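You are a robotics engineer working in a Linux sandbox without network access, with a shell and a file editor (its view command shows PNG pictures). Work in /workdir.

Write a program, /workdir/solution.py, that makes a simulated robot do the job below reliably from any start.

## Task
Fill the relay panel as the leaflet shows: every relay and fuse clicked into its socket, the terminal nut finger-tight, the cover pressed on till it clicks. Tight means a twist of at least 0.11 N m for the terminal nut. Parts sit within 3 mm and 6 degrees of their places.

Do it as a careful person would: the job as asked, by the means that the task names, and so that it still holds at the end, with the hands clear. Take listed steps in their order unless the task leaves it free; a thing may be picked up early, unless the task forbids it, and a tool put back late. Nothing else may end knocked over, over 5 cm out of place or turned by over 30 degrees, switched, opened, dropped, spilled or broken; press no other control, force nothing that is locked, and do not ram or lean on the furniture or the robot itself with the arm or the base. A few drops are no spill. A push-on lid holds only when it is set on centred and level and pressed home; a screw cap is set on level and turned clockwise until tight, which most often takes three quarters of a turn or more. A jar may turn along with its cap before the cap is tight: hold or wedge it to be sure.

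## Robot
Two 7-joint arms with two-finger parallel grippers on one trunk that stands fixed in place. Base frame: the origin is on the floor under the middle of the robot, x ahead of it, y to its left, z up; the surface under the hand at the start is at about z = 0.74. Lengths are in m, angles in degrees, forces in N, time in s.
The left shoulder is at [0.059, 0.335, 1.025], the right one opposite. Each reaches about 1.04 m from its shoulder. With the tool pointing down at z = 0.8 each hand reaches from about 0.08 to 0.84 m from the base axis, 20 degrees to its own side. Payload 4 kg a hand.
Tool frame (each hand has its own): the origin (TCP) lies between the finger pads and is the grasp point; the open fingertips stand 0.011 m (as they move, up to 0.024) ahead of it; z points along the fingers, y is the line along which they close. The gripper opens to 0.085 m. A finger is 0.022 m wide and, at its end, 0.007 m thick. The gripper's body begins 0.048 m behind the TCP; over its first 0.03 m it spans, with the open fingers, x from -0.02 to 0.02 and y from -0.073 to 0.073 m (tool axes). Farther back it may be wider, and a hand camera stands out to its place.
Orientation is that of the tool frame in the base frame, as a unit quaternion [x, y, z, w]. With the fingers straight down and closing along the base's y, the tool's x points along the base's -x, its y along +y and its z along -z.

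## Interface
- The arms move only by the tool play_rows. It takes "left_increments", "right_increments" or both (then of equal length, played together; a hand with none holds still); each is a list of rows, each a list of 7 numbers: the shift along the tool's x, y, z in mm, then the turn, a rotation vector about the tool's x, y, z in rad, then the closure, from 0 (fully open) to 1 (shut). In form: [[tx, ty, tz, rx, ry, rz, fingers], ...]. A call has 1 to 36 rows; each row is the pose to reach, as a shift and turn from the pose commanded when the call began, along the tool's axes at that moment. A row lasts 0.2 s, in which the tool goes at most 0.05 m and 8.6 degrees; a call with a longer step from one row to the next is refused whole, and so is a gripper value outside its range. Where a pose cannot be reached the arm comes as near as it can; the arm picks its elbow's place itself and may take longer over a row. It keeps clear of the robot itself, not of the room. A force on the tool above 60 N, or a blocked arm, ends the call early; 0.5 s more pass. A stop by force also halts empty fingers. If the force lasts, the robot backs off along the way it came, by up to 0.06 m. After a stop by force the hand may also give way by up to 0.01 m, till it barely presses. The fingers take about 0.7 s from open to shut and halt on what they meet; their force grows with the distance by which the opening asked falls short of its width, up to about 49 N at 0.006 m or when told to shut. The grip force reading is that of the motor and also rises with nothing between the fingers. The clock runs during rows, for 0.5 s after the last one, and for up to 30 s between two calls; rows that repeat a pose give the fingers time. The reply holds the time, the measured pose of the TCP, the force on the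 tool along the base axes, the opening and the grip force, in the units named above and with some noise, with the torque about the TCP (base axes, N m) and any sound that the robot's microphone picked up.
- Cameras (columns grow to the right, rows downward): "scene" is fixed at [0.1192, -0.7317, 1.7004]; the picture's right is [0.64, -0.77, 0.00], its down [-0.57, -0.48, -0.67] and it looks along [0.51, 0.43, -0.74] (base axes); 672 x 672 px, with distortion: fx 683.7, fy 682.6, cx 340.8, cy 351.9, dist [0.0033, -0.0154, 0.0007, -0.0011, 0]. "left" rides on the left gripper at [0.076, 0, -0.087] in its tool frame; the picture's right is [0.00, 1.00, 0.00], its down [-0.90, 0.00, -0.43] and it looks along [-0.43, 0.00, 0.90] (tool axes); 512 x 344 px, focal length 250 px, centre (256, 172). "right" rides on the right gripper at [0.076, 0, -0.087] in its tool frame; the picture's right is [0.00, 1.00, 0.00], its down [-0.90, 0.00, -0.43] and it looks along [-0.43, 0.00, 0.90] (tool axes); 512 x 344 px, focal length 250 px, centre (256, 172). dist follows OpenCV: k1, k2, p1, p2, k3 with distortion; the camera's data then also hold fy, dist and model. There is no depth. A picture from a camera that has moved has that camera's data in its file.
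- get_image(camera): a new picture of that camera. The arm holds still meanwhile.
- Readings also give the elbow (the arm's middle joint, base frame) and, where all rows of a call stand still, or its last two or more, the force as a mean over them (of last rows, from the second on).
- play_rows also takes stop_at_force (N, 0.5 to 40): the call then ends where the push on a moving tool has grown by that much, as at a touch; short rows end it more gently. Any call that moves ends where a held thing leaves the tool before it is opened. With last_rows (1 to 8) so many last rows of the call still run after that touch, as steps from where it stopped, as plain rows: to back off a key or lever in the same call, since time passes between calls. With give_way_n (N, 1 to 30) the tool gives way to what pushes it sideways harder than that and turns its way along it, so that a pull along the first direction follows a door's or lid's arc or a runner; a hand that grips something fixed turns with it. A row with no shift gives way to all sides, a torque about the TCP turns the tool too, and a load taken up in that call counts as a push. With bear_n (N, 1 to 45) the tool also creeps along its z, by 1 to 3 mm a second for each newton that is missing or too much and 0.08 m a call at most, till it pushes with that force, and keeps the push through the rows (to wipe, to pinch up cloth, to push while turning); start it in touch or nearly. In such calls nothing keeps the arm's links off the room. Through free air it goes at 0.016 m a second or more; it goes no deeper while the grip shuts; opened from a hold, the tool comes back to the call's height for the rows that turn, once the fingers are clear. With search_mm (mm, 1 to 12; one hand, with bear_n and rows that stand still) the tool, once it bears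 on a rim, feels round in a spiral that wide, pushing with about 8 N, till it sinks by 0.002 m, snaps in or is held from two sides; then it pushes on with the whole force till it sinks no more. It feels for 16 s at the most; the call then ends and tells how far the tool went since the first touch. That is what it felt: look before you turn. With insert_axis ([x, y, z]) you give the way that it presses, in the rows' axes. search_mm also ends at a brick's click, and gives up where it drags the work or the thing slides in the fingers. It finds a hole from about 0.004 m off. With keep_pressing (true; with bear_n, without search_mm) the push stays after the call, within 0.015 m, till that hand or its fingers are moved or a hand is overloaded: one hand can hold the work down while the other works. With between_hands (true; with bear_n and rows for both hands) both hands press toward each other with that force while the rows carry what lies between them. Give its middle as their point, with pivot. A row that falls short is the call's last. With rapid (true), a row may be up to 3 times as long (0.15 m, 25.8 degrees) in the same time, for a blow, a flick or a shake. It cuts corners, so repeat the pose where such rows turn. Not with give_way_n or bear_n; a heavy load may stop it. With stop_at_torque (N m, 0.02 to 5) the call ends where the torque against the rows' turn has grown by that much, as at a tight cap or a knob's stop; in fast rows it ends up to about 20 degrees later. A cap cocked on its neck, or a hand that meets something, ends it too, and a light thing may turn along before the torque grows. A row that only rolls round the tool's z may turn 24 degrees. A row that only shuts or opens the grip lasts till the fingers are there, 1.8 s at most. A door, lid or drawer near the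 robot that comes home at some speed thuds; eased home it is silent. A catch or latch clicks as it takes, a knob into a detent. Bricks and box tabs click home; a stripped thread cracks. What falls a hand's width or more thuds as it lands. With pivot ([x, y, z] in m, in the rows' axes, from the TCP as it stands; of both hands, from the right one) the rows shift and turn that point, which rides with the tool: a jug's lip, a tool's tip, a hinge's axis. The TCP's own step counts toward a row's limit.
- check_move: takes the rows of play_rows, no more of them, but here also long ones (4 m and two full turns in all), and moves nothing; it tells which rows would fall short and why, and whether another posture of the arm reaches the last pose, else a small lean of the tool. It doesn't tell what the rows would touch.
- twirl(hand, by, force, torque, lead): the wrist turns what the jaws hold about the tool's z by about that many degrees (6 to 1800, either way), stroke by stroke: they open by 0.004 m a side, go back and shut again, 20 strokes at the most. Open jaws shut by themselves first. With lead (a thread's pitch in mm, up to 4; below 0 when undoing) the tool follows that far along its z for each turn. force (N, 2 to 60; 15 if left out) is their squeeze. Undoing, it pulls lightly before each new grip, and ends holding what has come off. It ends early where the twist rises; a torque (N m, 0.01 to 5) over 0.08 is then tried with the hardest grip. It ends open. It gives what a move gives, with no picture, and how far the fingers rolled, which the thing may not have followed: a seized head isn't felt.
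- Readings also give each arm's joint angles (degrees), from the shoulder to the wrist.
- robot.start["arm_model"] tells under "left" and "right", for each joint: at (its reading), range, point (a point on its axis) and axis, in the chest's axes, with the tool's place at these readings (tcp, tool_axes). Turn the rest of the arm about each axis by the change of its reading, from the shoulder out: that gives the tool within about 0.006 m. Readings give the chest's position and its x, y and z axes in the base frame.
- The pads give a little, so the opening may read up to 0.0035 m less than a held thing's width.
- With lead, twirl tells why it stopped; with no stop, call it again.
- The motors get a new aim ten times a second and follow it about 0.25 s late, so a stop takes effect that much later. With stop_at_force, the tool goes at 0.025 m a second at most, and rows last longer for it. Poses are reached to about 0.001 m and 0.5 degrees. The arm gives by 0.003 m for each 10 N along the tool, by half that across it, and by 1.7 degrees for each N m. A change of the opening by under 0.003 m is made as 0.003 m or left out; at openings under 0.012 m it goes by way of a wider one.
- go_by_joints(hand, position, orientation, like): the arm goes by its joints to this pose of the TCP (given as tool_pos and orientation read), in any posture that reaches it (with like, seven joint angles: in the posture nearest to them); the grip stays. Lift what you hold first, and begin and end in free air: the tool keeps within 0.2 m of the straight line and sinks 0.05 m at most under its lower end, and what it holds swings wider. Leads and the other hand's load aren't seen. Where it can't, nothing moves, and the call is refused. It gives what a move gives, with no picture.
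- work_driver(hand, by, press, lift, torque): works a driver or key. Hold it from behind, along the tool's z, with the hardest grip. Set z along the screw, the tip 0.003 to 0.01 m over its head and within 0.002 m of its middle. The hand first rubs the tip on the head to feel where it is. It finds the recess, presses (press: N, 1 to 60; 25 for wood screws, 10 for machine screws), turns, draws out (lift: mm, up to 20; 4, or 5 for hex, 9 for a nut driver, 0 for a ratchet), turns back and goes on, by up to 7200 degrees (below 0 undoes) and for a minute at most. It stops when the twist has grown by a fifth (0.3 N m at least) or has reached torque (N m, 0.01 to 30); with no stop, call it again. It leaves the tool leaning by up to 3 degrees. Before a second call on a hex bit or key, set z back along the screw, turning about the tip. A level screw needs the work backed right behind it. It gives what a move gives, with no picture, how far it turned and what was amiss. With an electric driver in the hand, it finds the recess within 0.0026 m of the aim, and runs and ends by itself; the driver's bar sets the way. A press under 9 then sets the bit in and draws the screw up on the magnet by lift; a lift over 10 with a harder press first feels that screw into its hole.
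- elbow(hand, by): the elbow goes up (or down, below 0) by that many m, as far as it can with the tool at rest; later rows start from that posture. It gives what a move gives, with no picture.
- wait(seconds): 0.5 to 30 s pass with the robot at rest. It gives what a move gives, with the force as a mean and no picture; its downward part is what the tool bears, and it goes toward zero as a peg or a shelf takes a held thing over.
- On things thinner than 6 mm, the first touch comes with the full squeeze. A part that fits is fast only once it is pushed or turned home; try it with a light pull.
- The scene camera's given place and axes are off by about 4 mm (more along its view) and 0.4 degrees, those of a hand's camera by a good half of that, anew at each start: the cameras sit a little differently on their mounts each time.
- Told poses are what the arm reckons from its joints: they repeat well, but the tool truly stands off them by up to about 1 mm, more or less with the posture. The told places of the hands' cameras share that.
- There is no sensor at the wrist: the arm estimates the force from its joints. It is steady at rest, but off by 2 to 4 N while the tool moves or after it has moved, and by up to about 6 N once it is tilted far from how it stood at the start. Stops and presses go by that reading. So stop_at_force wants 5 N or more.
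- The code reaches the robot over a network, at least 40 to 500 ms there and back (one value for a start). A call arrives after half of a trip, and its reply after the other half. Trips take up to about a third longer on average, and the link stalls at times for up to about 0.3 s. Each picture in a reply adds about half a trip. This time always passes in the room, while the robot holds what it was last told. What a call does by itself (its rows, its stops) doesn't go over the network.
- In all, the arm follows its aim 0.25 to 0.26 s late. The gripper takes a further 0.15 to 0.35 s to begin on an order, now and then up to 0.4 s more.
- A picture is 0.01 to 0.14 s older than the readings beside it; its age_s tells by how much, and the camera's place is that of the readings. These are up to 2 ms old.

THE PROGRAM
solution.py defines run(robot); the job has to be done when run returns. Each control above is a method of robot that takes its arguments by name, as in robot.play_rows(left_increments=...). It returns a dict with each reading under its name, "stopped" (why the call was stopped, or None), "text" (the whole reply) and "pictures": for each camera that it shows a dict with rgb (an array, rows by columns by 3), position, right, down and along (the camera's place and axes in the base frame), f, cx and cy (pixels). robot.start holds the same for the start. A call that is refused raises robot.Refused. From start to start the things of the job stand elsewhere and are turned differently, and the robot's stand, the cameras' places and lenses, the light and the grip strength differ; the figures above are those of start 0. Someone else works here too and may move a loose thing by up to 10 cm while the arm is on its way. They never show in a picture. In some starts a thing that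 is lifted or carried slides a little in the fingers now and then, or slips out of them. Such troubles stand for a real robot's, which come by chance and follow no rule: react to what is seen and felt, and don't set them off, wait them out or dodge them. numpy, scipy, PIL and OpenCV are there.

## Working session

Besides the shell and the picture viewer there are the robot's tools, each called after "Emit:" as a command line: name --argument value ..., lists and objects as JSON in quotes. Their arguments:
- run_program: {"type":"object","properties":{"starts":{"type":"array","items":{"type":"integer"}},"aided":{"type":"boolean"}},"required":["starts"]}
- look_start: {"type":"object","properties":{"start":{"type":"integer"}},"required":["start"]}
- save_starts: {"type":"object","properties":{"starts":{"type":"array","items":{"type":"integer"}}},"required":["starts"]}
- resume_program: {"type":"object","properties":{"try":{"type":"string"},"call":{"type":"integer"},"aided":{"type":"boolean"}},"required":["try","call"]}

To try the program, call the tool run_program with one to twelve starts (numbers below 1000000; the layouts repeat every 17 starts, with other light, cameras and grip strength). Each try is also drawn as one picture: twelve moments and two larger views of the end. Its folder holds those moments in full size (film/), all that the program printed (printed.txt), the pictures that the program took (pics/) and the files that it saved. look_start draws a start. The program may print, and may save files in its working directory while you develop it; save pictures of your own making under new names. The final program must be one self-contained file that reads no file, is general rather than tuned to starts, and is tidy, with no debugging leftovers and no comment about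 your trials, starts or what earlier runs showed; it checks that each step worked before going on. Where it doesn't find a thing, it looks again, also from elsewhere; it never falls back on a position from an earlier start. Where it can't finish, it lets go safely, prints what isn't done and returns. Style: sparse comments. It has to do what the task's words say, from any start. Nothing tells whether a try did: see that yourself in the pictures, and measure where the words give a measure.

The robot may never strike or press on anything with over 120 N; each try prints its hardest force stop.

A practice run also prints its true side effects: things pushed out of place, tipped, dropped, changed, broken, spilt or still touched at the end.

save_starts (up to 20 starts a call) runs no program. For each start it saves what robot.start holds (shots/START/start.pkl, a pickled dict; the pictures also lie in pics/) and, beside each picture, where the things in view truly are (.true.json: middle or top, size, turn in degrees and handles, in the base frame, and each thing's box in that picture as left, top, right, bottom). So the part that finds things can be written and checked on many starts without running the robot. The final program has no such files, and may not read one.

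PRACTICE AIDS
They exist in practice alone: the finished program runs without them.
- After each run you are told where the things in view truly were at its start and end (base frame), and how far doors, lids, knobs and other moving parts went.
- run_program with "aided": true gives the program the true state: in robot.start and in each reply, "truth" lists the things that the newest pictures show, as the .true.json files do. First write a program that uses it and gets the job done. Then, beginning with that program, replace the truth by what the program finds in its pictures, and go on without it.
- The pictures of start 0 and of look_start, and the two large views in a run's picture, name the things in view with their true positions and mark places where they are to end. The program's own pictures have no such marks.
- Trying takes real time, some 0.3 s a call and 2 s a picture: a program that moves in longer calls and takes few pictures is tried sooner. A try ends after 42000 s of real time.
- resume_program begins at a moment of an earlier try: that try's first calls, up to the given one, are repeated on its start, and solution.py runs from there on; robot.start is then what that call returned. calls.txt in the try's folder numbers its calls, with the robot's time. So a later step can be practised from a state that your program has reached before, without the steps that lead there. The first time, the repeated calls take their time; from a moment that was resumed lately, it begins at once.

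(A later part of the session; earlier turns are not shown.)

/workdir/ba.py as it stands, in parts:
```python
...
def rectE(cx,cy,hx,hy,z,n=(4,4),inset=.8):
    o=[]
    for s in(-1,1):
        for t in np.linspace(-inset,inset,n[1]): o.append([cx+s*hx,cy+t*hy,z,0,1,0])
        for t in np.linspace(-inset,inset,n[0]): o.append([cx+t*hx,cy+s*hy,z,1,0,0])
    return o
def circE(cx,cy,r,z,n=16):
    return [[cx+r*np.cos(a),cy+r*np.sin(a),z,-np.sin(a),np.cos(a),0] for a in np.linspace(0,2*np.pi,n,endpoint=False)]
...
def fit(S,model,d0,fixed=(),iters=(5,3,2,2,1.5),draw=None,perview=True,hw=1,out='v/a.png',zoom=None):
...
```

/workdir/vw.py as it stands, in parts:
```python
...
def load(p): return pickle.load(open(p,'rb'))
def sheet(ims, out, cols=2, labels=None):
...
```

View /workdir/v/a.png

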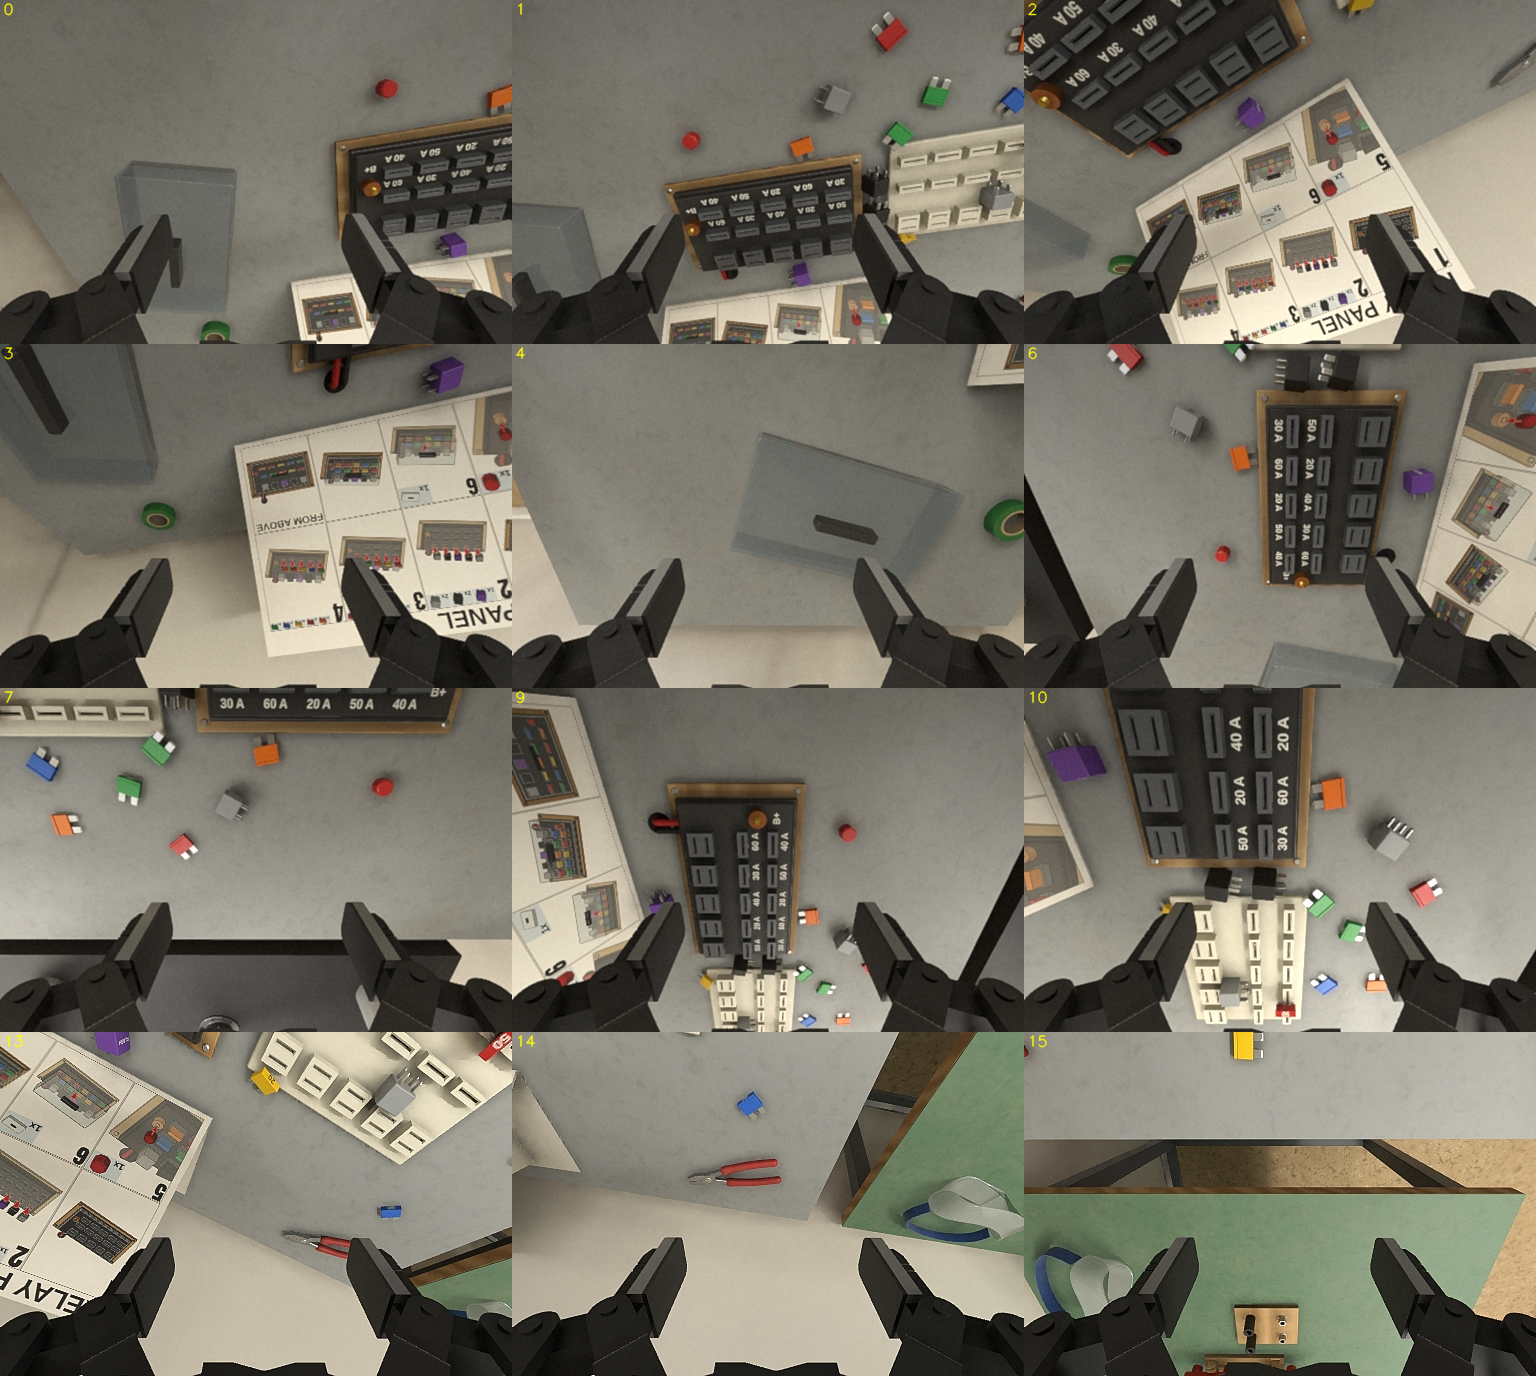

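```bash
cd /workdir; cat > t1.py <<'EOF'
from ba import *
S5=load('data/survey5.pkl'); print([t for p in S5 for t in p['truth'] if 'leaf' in t['name']][:1])
A=load('runs/003_start0/shots.pkl'); B=load('runs/005_start0/shots.pkl'); C=load('data/survey0.pkl')
def panel(d):
    E=rectE(0,0,82,150,d['wz'],(14,24),.95); Bx=[((-82,-150,0),(82,150,d['wz'])),((-67,-130,0),(67,130,28))]
    for k in range(5):
        y=14+(2-k)*46
        for x in(-39,0):
            E+=rectE(x,y,6.6,17.6,43,(2,5),.7); Bx.append(((x-6.6,y-17.6,0),(x+6.6,y+17.6,43)))
        x=54;E+=rectE(x,y,16,16,43,(5,5)); Bx.append(((x-16,y-16,0),(x+16,y+16,43)))
    E+=circE(d['sx'],d['sy'],11,d['bossz'],24)
    return E,Bx
fit([A[i] for i in (1,3,5,7,8,9)]+[B[i] for i in (29,30,31)],panel,dict(X=613,Y=-210.5,Z=740,A=-.2,wz=8,sx=-20,sy=-112,bossz=44),iters=(3,2,1.5))
def tray(d):
    E=rectE(0,0,d['wx'],d['wy'],d['wz'],(14,24),.9); B=[((-d['wx'],-d['wy'],0),(d['wx'],d['wy'],d['wz']))]
    for k in range(5):
        y=d['y0']+(2-k)*d['pitch']
        for x in(d['x1'],d['x2']):
            E+=rectE(x,y,d['fx'],d['fy'],d['sz'],(2,5),.7); B.append(((x-d['fx'],y-d['fy'],0),(x+d['fx'],y+d['fy'],d['sz'])))
        x=d['x3'];E+=rectE(x,y,d['rx'],d['ry'],d['sz'],(5,5)); B.append(((x-d['rx'],y-d['ry'],0),(x+d['rx'],y+d['ry'],d['sz'])))
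    return E,B
d,o=fit([A[i] for i in (27,28,29,30)]+[C[i] for i in (12,13,16,17,20,21)],tray,dict(X=610,Y=98.5,Z=740,A=0,wx=85,wy=120,wz=7,y0=0,pitch=46,x1=-62,x2=-17,x3=50,fx=6.6,fy=17.6,rx=16,ry=16,sz=20),fixed=('Z',),iters=(5,4,3,2,1.5),draw=[1,2])
out=o
out+=[cv2.resize(B[i]['rgb'],None,fx=1.5,fy=1.5,interpolation=cv2.INTER_CUBIC) for i in (30,31,28,23)]
sheet(out,'v/a.png',2)
EOF
python3 t1.py
```

```text
[{'name': 'relay panel leaflet', 'centre': [0.896, -0.012, 0.873], 'size': [0.42, 0.193, 0.265], 'yaw': -93.0, 'tilt': 0, 'foot_top_z': [0.74, 1.005]}]
r 1.5 n 2178 med 0.133
{'X': 612.47, 'Y': -210.8, 'Z': 741.36, 'A': -0.1, 'wz': 7.91, 'sx': -20.09, 'sy': -111.86, 'bossz': 44.45}
he [[-0.8 -0.1 -0.4  4.3  3.3 -1.6 -0.1 -0.1]]
r 1.5 n 2511 med 0.123
{'X': 609.9, 'Y': 99.71, 'Z': 740.0, 'A': 0.02, 'wx': 84.91, 'wy': 119.74, 'wz': 6.67, 'y0': -0.18, 'pitch': 45.94, 'x1': -61.79, 'x2': -17.86, 'x3': 48.21, 'fx': 6.59, 'fy': 17.59, 'rx': 16.04, 'ry': 16.14, 'sz': 21.85}
he [[ 0.7 -1.  -0.2 -0.5  2.9  2.  -0.2  0.5]]
```

View /workdir/v/a.png

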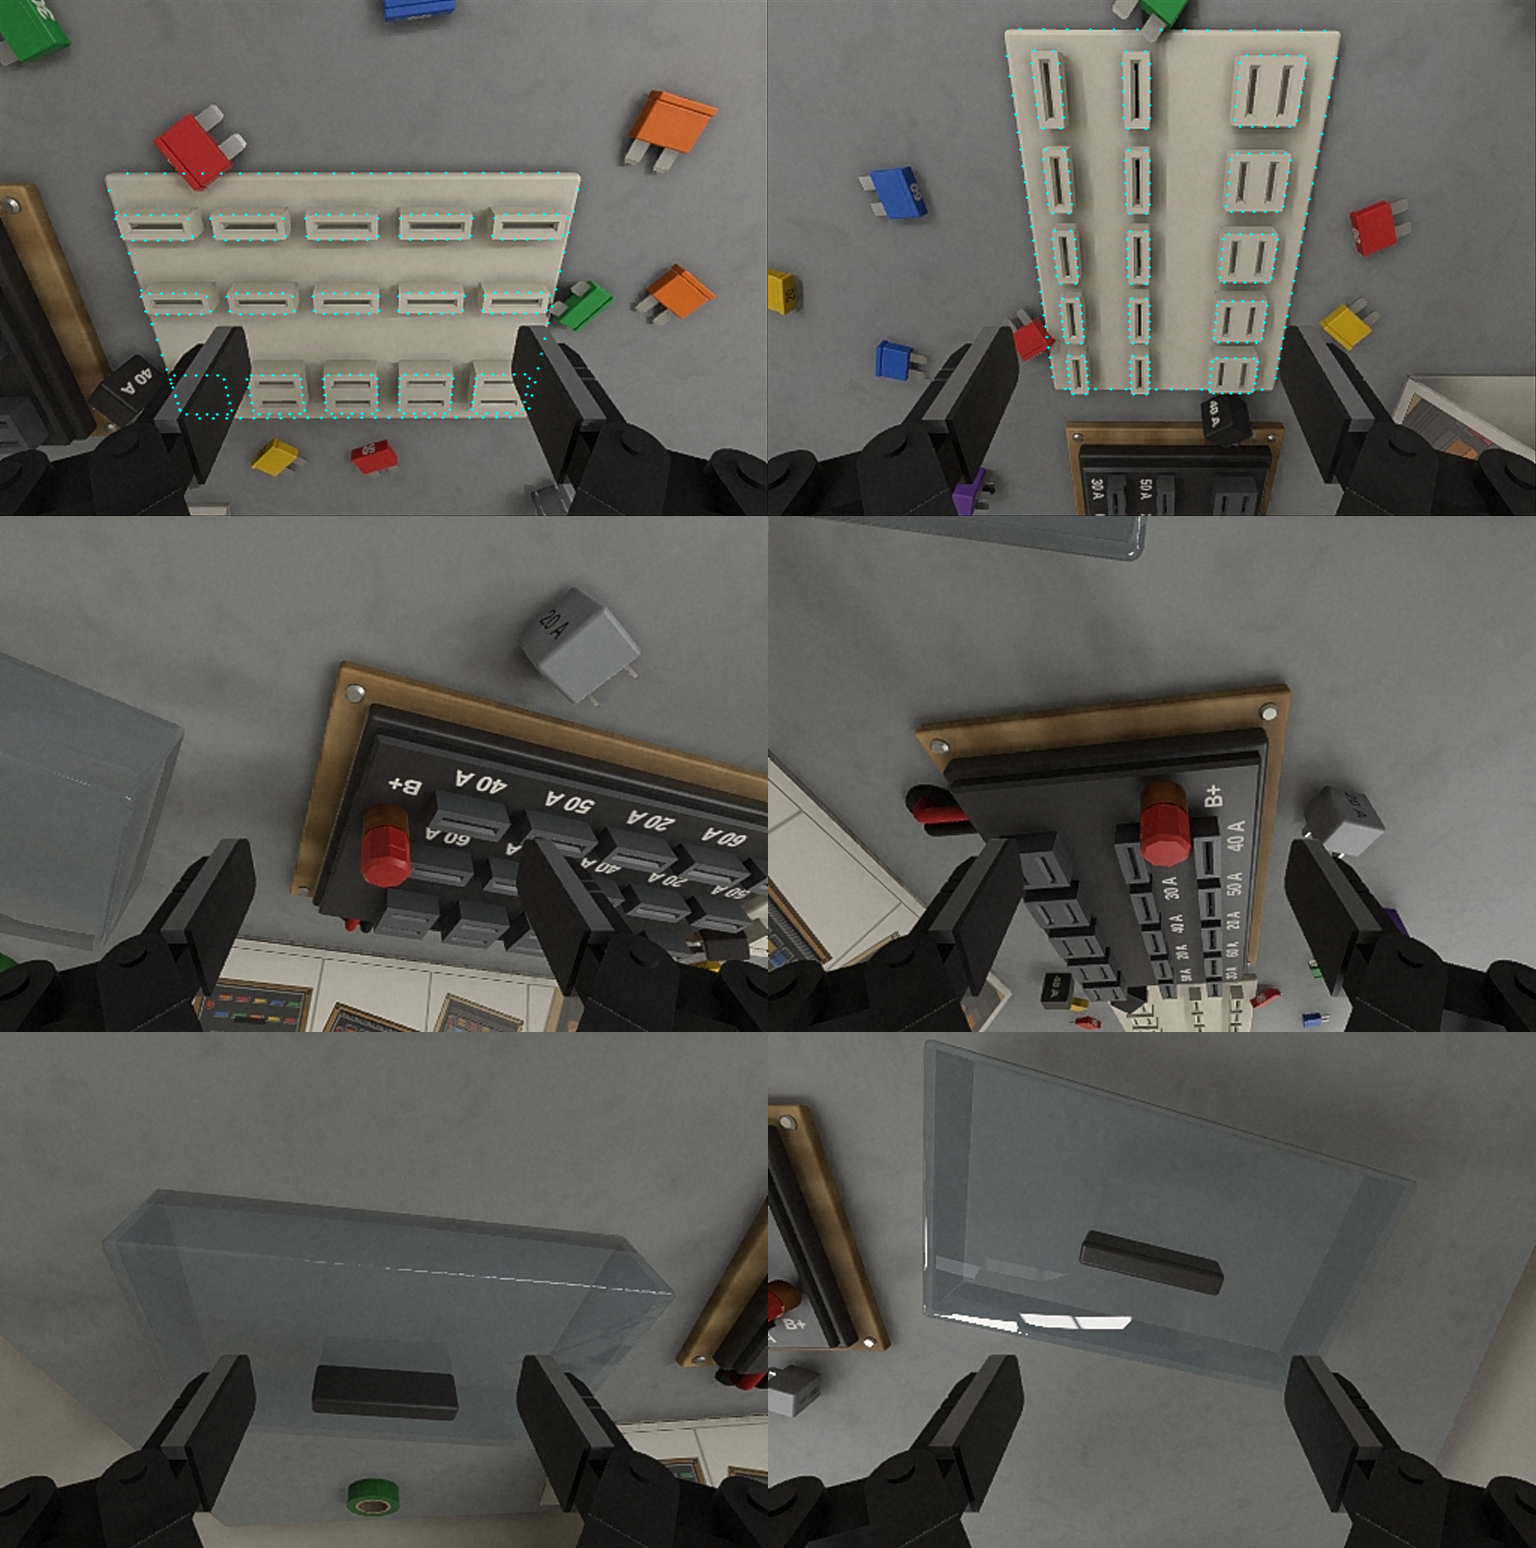

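```bash
cd /workdir && ls -la && cat src/a_geometry.py src/b_arm.py src/c_rig.py src/dev_survey.py
```

```text
total 72
drwxr-xr-x  9 agent agent  4096 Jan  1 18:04 .
drwxr-xr-x 22 root  root   4096 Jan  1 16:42 ..
-rw-r--r--  1 agent agent  5320 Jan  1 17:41 ba.py
drwxr-xr-x  2 agent agent  4096 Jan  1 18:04 data
drwxr-xr-x  2 agent agent  4096 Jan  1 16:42 pics
drwxr-xr-x 23 agent agent  4096 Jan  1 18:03 runs
drwxr-xr-x 19 agent agent  4096 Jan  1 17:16 shots
-rw-r--r--  1 agent agent 12421 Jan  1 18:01 solution.py
drwxr-xr-x  2 agent agent  4096 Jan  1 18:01 src
drwxr-xr-x  3 agent agent  4096 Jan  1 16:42 start0
-rw-r--r--  1 agent agent  1653 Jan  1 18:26 t1.py
drwxr-xr-x  2 agent agent  4096 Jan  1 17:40 v
-rw-r--r--  1 agent agent  1568 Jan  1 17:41 vw.py
"""Fills the relay panel: relays, middle fuse row, front fuse row, terminal nut, cover.

A lying part is picked by one hand, taken over from its top by the other, and pressed into its socket.
Lengths are in metres. A part's frame has its origin on the seating face, z away from the blades, x along them.
"""
import itertools
import math
from dataclasses import dataclass, field

import cv2
import numpy as np
from scipy import ndimage
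from scipy.spatial.transform import Rotation

MM = 1e-3
UP = np.array([0.0, 0.0, 1.0])
SIDES = ("left", "right")


# ---------------------------------------------------------------- geometry

def pose(R=None, p=(0, 0, 0)):
    T = np.eye(4)
    if R is not None:
        T[:3, :3] = R
    T[:3, 3] = p
    return T


def shift(x=0.0, y=0.0, z=0.0):
    return pose(p=(x, y, z))


def turn(axis, degrees):
    return pose(Rotation.from_euler(axis, degrees, degrees=True).as_matrix())


def twist(v):
    return pose(Rotation.from_rotvec(v[3:6]).as_matrix(), v[:3])


def untwist(T):
    return np.r_[T[:3, 3], Rotation.from_matrix(T[:3, :3]).as_rotvec()]


def inv(T):
    return pose(T[:3, :3].T, -T[:3, :3].T @ T[:3, 3])


def apply(T, points):
    return np.asarray(points) @ T[:3, :3].T + T[:3, 3]


def unit(v):
    v = np.asarray(v, float)
    return v / (np.linalg.norm(v, axis=-1, keepdims=True) + 1e-12)


def axes(z, x):
    """Rotation with this z axis and its x axis as near to x as can be."""
    z = unit(z)
    y = unit(np.cross(z, x))
    return np.column_stack([np.cross(y, z), y, z])


def heading(degrees):
    return np.array([math.cos(math.radians(degrees)), math.sin(math.radians(degrees)), 0.0])


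def bearing(v):
    return math.degrees(math.atan2(v[1], v[0]))


def angle(a, b):
    return math.degrees(math.acos(np.clip(unit(a) @ unit(b), -1, 1)))


def gap(A, B):
    """Distance and angle (degrees) between two poses."""
    v = untwist(inv(A) @ B)
    return np.linalg.norm(v[:3]), math.degrees(np.linalg.norm(v[3:]))


def downward(p, yaw):
    return pose(axes(-UP, heading(yaw)), p)


def box(x, y, z):
    """Box as [low corner, high corner] from extents in mm; a single number is a half width."""
    return np.array([(-e, e) if np.isscalar(e) else sorted(e) for e in (x, y, z)], float).T * MM


def corners(b):
    return np.array(list(itertools.product(*b.T)))


def skin(b, step):
    """Points over the surface of a box."""
    lines = [np.linspace(lo, hi, max(2, math.ceil((hi - lo) / step) + 1)) for lo, hi in b.T]
    points = np.stack(np.meshgrid(*lines, indexing="ij"), -1).reshape(-1, 3)
    return points[((points == b[0]) | (points == b[1])).any(1)]


def hidden(points, eye, boxes, inset=0.5 * MM):
    """Which points lie behind or in one of the boxes, seen from the eye."""
    if len(boxes) == 0 or len(points) == 0:
        return np.zeros(len(points), bool)
    boxes = np.asarray(boxes)
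    inset = np.minimum(inset, 0.3 * (boxes[:, 1] - boxes[:, 0]))
    ray = 1 / (eye - points + 1e-12)[:, None]
    a = (boxes[:, 0] + inset - points[:, None]) * ray
    b = (boxes[:, 1] - inset - points[:, None]) * ray
    enter, leave = np.minimum(a, b).max(2), np.maximum(a, b).min(2)
    return ((leave > enter) & (leave > 0) & (enter < 1)).any(1)


# ---------------------------------------------------------------- the hand's shape

OPEN = 85 * MM
CAMERA_AT = np.array([76, 0, -87]) * MM
CAMERA_AXES = axes([-0.4305, 0, 0.9026], [0, 1, 0])
HAND_BOXES = [box(20, 76, (-100, -48)), box(40, 43, (-310, -95)), box((-56, -30), 19, (-122, -80)),
              box((68, 102), 16, (-120, -79)), box((38, 70), 8, (-128, -100)), box((36, 90), 46, (-163, -136))]


def tip(width):
    """How far the fingertips stand ahead of the TCP at this opening."""
    return math.sqrt(0.0570 ** 2 - (width / 2 - 0.005) ** 2) - 0.0326


def finger_boxes(width):
    w, t = width / 2 / MM, tip(width) / MM
    out = []
    for s in (-1, 1):
        out += [box(11, (s * w, s * (w + 7)), (t - 38, t)), box(7.5, (s * w, s * (w + 13.5)), (t - 40, t - 6)),
                box(15, (s * w, s * (w + 16)), (t - 50, t - 37)), box(19.5, (s * 0.7 * w, s * (w + 33)), (t - 72, t - 43))]
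    return out


# ---------------------------------------------------------------- arms

class Trouble(Exception):
    """A step did not work; the caller may try again."""


class Arm:
    def __init__(self, start, side):
        model = start["arm_model"][side]
        chest = pose(np.array(start["chest axes"], float).T, start["chest position"])
        self.side = side
        self.sign = 1 if side == "left" else -1
        self.zero = np.radians(model["at"])
        self.limits = np.radians(model["range"]) + np.radians([4, -4])
        self.limits[3, 0] = math.radians(16)
        self.points = apply(chest, model["point"])
        self.axes = unit(np.array(model["axis"]) @ chest[:3, :3].T)
        self.tool = chest @ pose(Rotation.from_matrix(np.array(model["tool_axes"]).T).as_matrix(), model["tcp"])
        self.skew = np.array([np.cross(np.eye(3), w) for w in self.axes])
        self.shoulder = self.points[1]
        self.read(start)
        self.aim = self.T.copy()
        self.closure = 0.0
        self.load = None
        self.mount = np.eye(4)

    def read(self, reply):
        s = self.side
        self.T = pose(Rotation.from_quat(reply[s + "_orientation"]).as_matrix(), reply[s + "_tool_pos"])
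        self.q = np.radians(reply[s + "_joint angles"])
        self.width = reply[s + "_gripper_width"]
        self.force = np.array(reply[s + "_contact_force"])

    def forward(self, q):
        """Tool pose, and the joints' places and axes."""
        d = (q - self.zero)[:, None, None]
        steps = np.eye(3) + np.sin(d) * self.skew + (1 - np.cos(d)) * (self.skew @ self.skew)
        R, t = np.eye(3), np.zeros(3)
        places, directions = np.empty((7, 3)), np.empty((7, 3))
        for i in range(7):
            places[i], directions[i] = R @ self.points[i] + t, R @ self.axes[i]
            R = R @ steps[i]
            t = places[i] - R @ self.points[i]
        return pose(R, t) @ self.tool, places, directions

    def solve(self, T, seed=None):
        """Joint angles for a tool pose, elbow up or else nearest to the seed; None if out of reach."""
        wrist = T[:3, 3] - 0.3095 * T[:3, 2]
        if not 0.3 < np.linalg.norm(wrist - self.shoulder) < 0.728:
            return None
        if seed is not None:
            return self.descend(T, seed, None)
        swing = -self.sign * bearing(wrist - self.shoulder)
        for elbow in (-30, 0, -60):
            rest = np.radians([swing - 0.6 * elbow * 0.7, 40, elbow, 85, 10, 60, 0])
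            rest[6] = 0.0
            D = inv(self.forward(rest)[0]) @ T
            roll = math.atan2(D[1, 0] - D[0, 1], D[0, 0] + D[1, 1])
            rest[6] = roll * np.sign(self.axes[6] @ self.tool[:3, 2])
            q = self.descend(T, rest, rest[2])
            if q is not None:
                return q
        return None

    def descend(self, T, q, elbow):
        q = np.array(q, float)
        for i in range(30):
            F, places, directions = self.forward(q)
            error = np.r_[T[:3, 3] - F[:3, 3], 0.3 * cv2.Rodrigues(T[:3, :3] @ F[:3, :3].T)[0].ravel()]
            if np.linalg.norm(error) < 2e-4:
                if elbow is not None:
                    q[6] = (q[6] + np.pi) % (2 * np.pi) - np.pi
                return q if ((q > self.limits[:, 0]) & (q < self.limits[:, 1])).all() else None
            J = np.vstack([np.cross(directions, F[:3, 3] - places).T, 0.3 * directions.T])
            if elbow is not None:
                J, error = np.vstack([J, 0.1 * np.eye(7)[2]]), np.r_[error, 0.1 * (elbow - q[2])]
            step = J.T @ np.linalg.solve(J @ J.T + 1e-5 * np.eye(len(J)), error)
            q += step * min(1.0, 0.5 / max(1e-9, np.abs(step).max()))
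            q[3] = max(q[3], 0.15)
        return None


class Rig:
    """The robot's controls, in terms of tool poses in the base frame."""

    def __init__(self, robot):
        self.robot = robot
        self.arms = [Arm(robot.start, side) for side in SIDES]
        self.left, self.right = self.arms
        self.reply = robot.start

    def other(self, arm):
        return self.right if arm is self.left else self.left

    def call(self, name, **arguments):
        try:
            self.reply = getattr(self.robot, name)(**arguments)
        except self.robot.Refused as refusal:
            raise Trouble(f"{name} was refused: {refusal}")
        for arm in self.arms:
            arm.read(self.reply)
        return self.reply

    def heard(self):
        return " ".join(line for line in self.reply["text"].splitlines() if line.startswith("heard"))

    def play(self, arm, poses, **options):
        """Plays these poses as rows; tells why the call stopped, or None."""
        rows = []
        for T in poses:
            v = untwist(inv(arm.aim) @ T)
            rows.append([*(v[:3] / MM).tolist(), *v[3:].tolist(), arm.closure])
        stopped = self.call("play_rows", **{arm.side + "_increments": rows}, **options)["stopped"]
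        distance, degrees = gap(arm.T, poses[-1])
        arm.aim = arm.T.copy() if stopped or distance > 5 * MM or degrees > 2 else poses[-1].copy()
        return stopped

    def line(self, arm, T, step=0.04, **options):
        """Moves straight to a pose; tells why it stopped, or None."""
        start, v = arm.aim.copy(), untwist(inv(arm.aim) @ T)
        n = max(1, math.ceil(np.linalg.norm(v[:3]) / step), math.ceil(np.linalg.norm(v[3:]) / 0.13))
        poses = [start @ twist(v * k / n) for k in range(1, n + 1)]
        for i in range(0, n, 18):
            stopped = self.play(arm, poses[i:i + 18], **options)
            if stopped:
                return stopped
        return None

    def move(self, arm, T, step=0.04, **options):
        stopped = self.line(arm, T, step, **options)
        if stopped or gap(arm.T, T)[0] > 6 * MM:
            raise Trouble(f"the {arm.side} hand did not get there ({stopped})")

    def grip(self, arm, width):
        arm.closure = float(np.clip(1 - width / OPEN, 0, 1))
        self.play(arm, [arm.aim])

    def roll(self, arm, degrees):
        while abs(degrees) > 1:
            part = float(np.clip(degrees, -170, 170))
            n = math.ceil(abs(part) / 22)
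            self.play(arm, [arm.aim @ turn("z", part * k / n) for k in range(1, n + 1)])
            degrees -= part

    def swing(self, arm, T, q):
        """Goes by the joints to a pose, in the posture q."""
        reply = self.call("go_by_joints", hand=arm.side, position=T[:3, 3].tolist(), like=np.degrees(q).tolist(),
                          orientation=Rotation.from_matrix(T[:3, :3]).as_quat().tolist())
        if reply["stopped"] or gap(arm.T, T)[0] > 6 * MM:
            arm.aim = arm.T.copy()
            raise Trouble(f"the {arm.side} hand did not get there ({reply['stopped']})")
        arm.aim = T.copy()

import pickle, time
def sighting(eye, yaw, lean=0.0, toward=0.0):
    R = Rotation.from_rotvec(np.cross(heading(toward), UP) * math.radians(lean)).as_matrix() @ axes(-UP, heading(yaw))
    return pose(R, np.array(eye) - R @ CAMERA_AT)

def survey_poses(arm):
    s = arm.sign
    return [sighting((x, s * y, z), s * yaw, lean, s * toward) for x, y, z, yaw, lean, toward in [
        (.40, .40, 1.08, -170, 0, 0), (.38, .12, 1.08, -170, 0, 0), (.56, .05, 1.05, -150, 25, 0), (.58, .36, 1.07, -170, 25, 0),
        (.56, .42, 1.08, -90, 0, 0), (.56, .22, 1.08, -90, 0, 0), (.56, .02, 1.08, -90, 0, 0),
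        (.52, .08, 1.08, 0, 0, 0), (.54, .40, 1.08, 0, 0, 0), (.58, .36, 1.08, 90, 0, 0), (.56, .14, 1.0, 90, 0, 0)]]

def run(robot):
    rig = Rig(robot); shots = []; t0 = time.time()
    def park(arm):
        T = downward((.30, arm.sign * .55, 1.0), -arm.sign * 60); rig.swing(arm, T, arm.solve(T))
    park(rig.left)
    for arm in (rig.right, rig.left):
        for T in survey_poses(arm):
            q = arm.solve(T)
            if q is None: print('no ik', arm.side, T[:3, 3]); continue
            rig.swing(arm, T, q)
            r = robot.get_image(camera=arm.side); p = dict(r['pictures'][arm.side])
            p.update(cam=arm.side, truth=r.get('truth'), T={a.side: a.T for a in rig.arms}, q={a.side: a.q for a in rig.arms}, width={a.side: a.width for a in rig.arms})
            shots.append(p)
        park(arm)
    pickle.dump(shots, open('shots.pkl', 'wb')); print(time.time() - t0)
```

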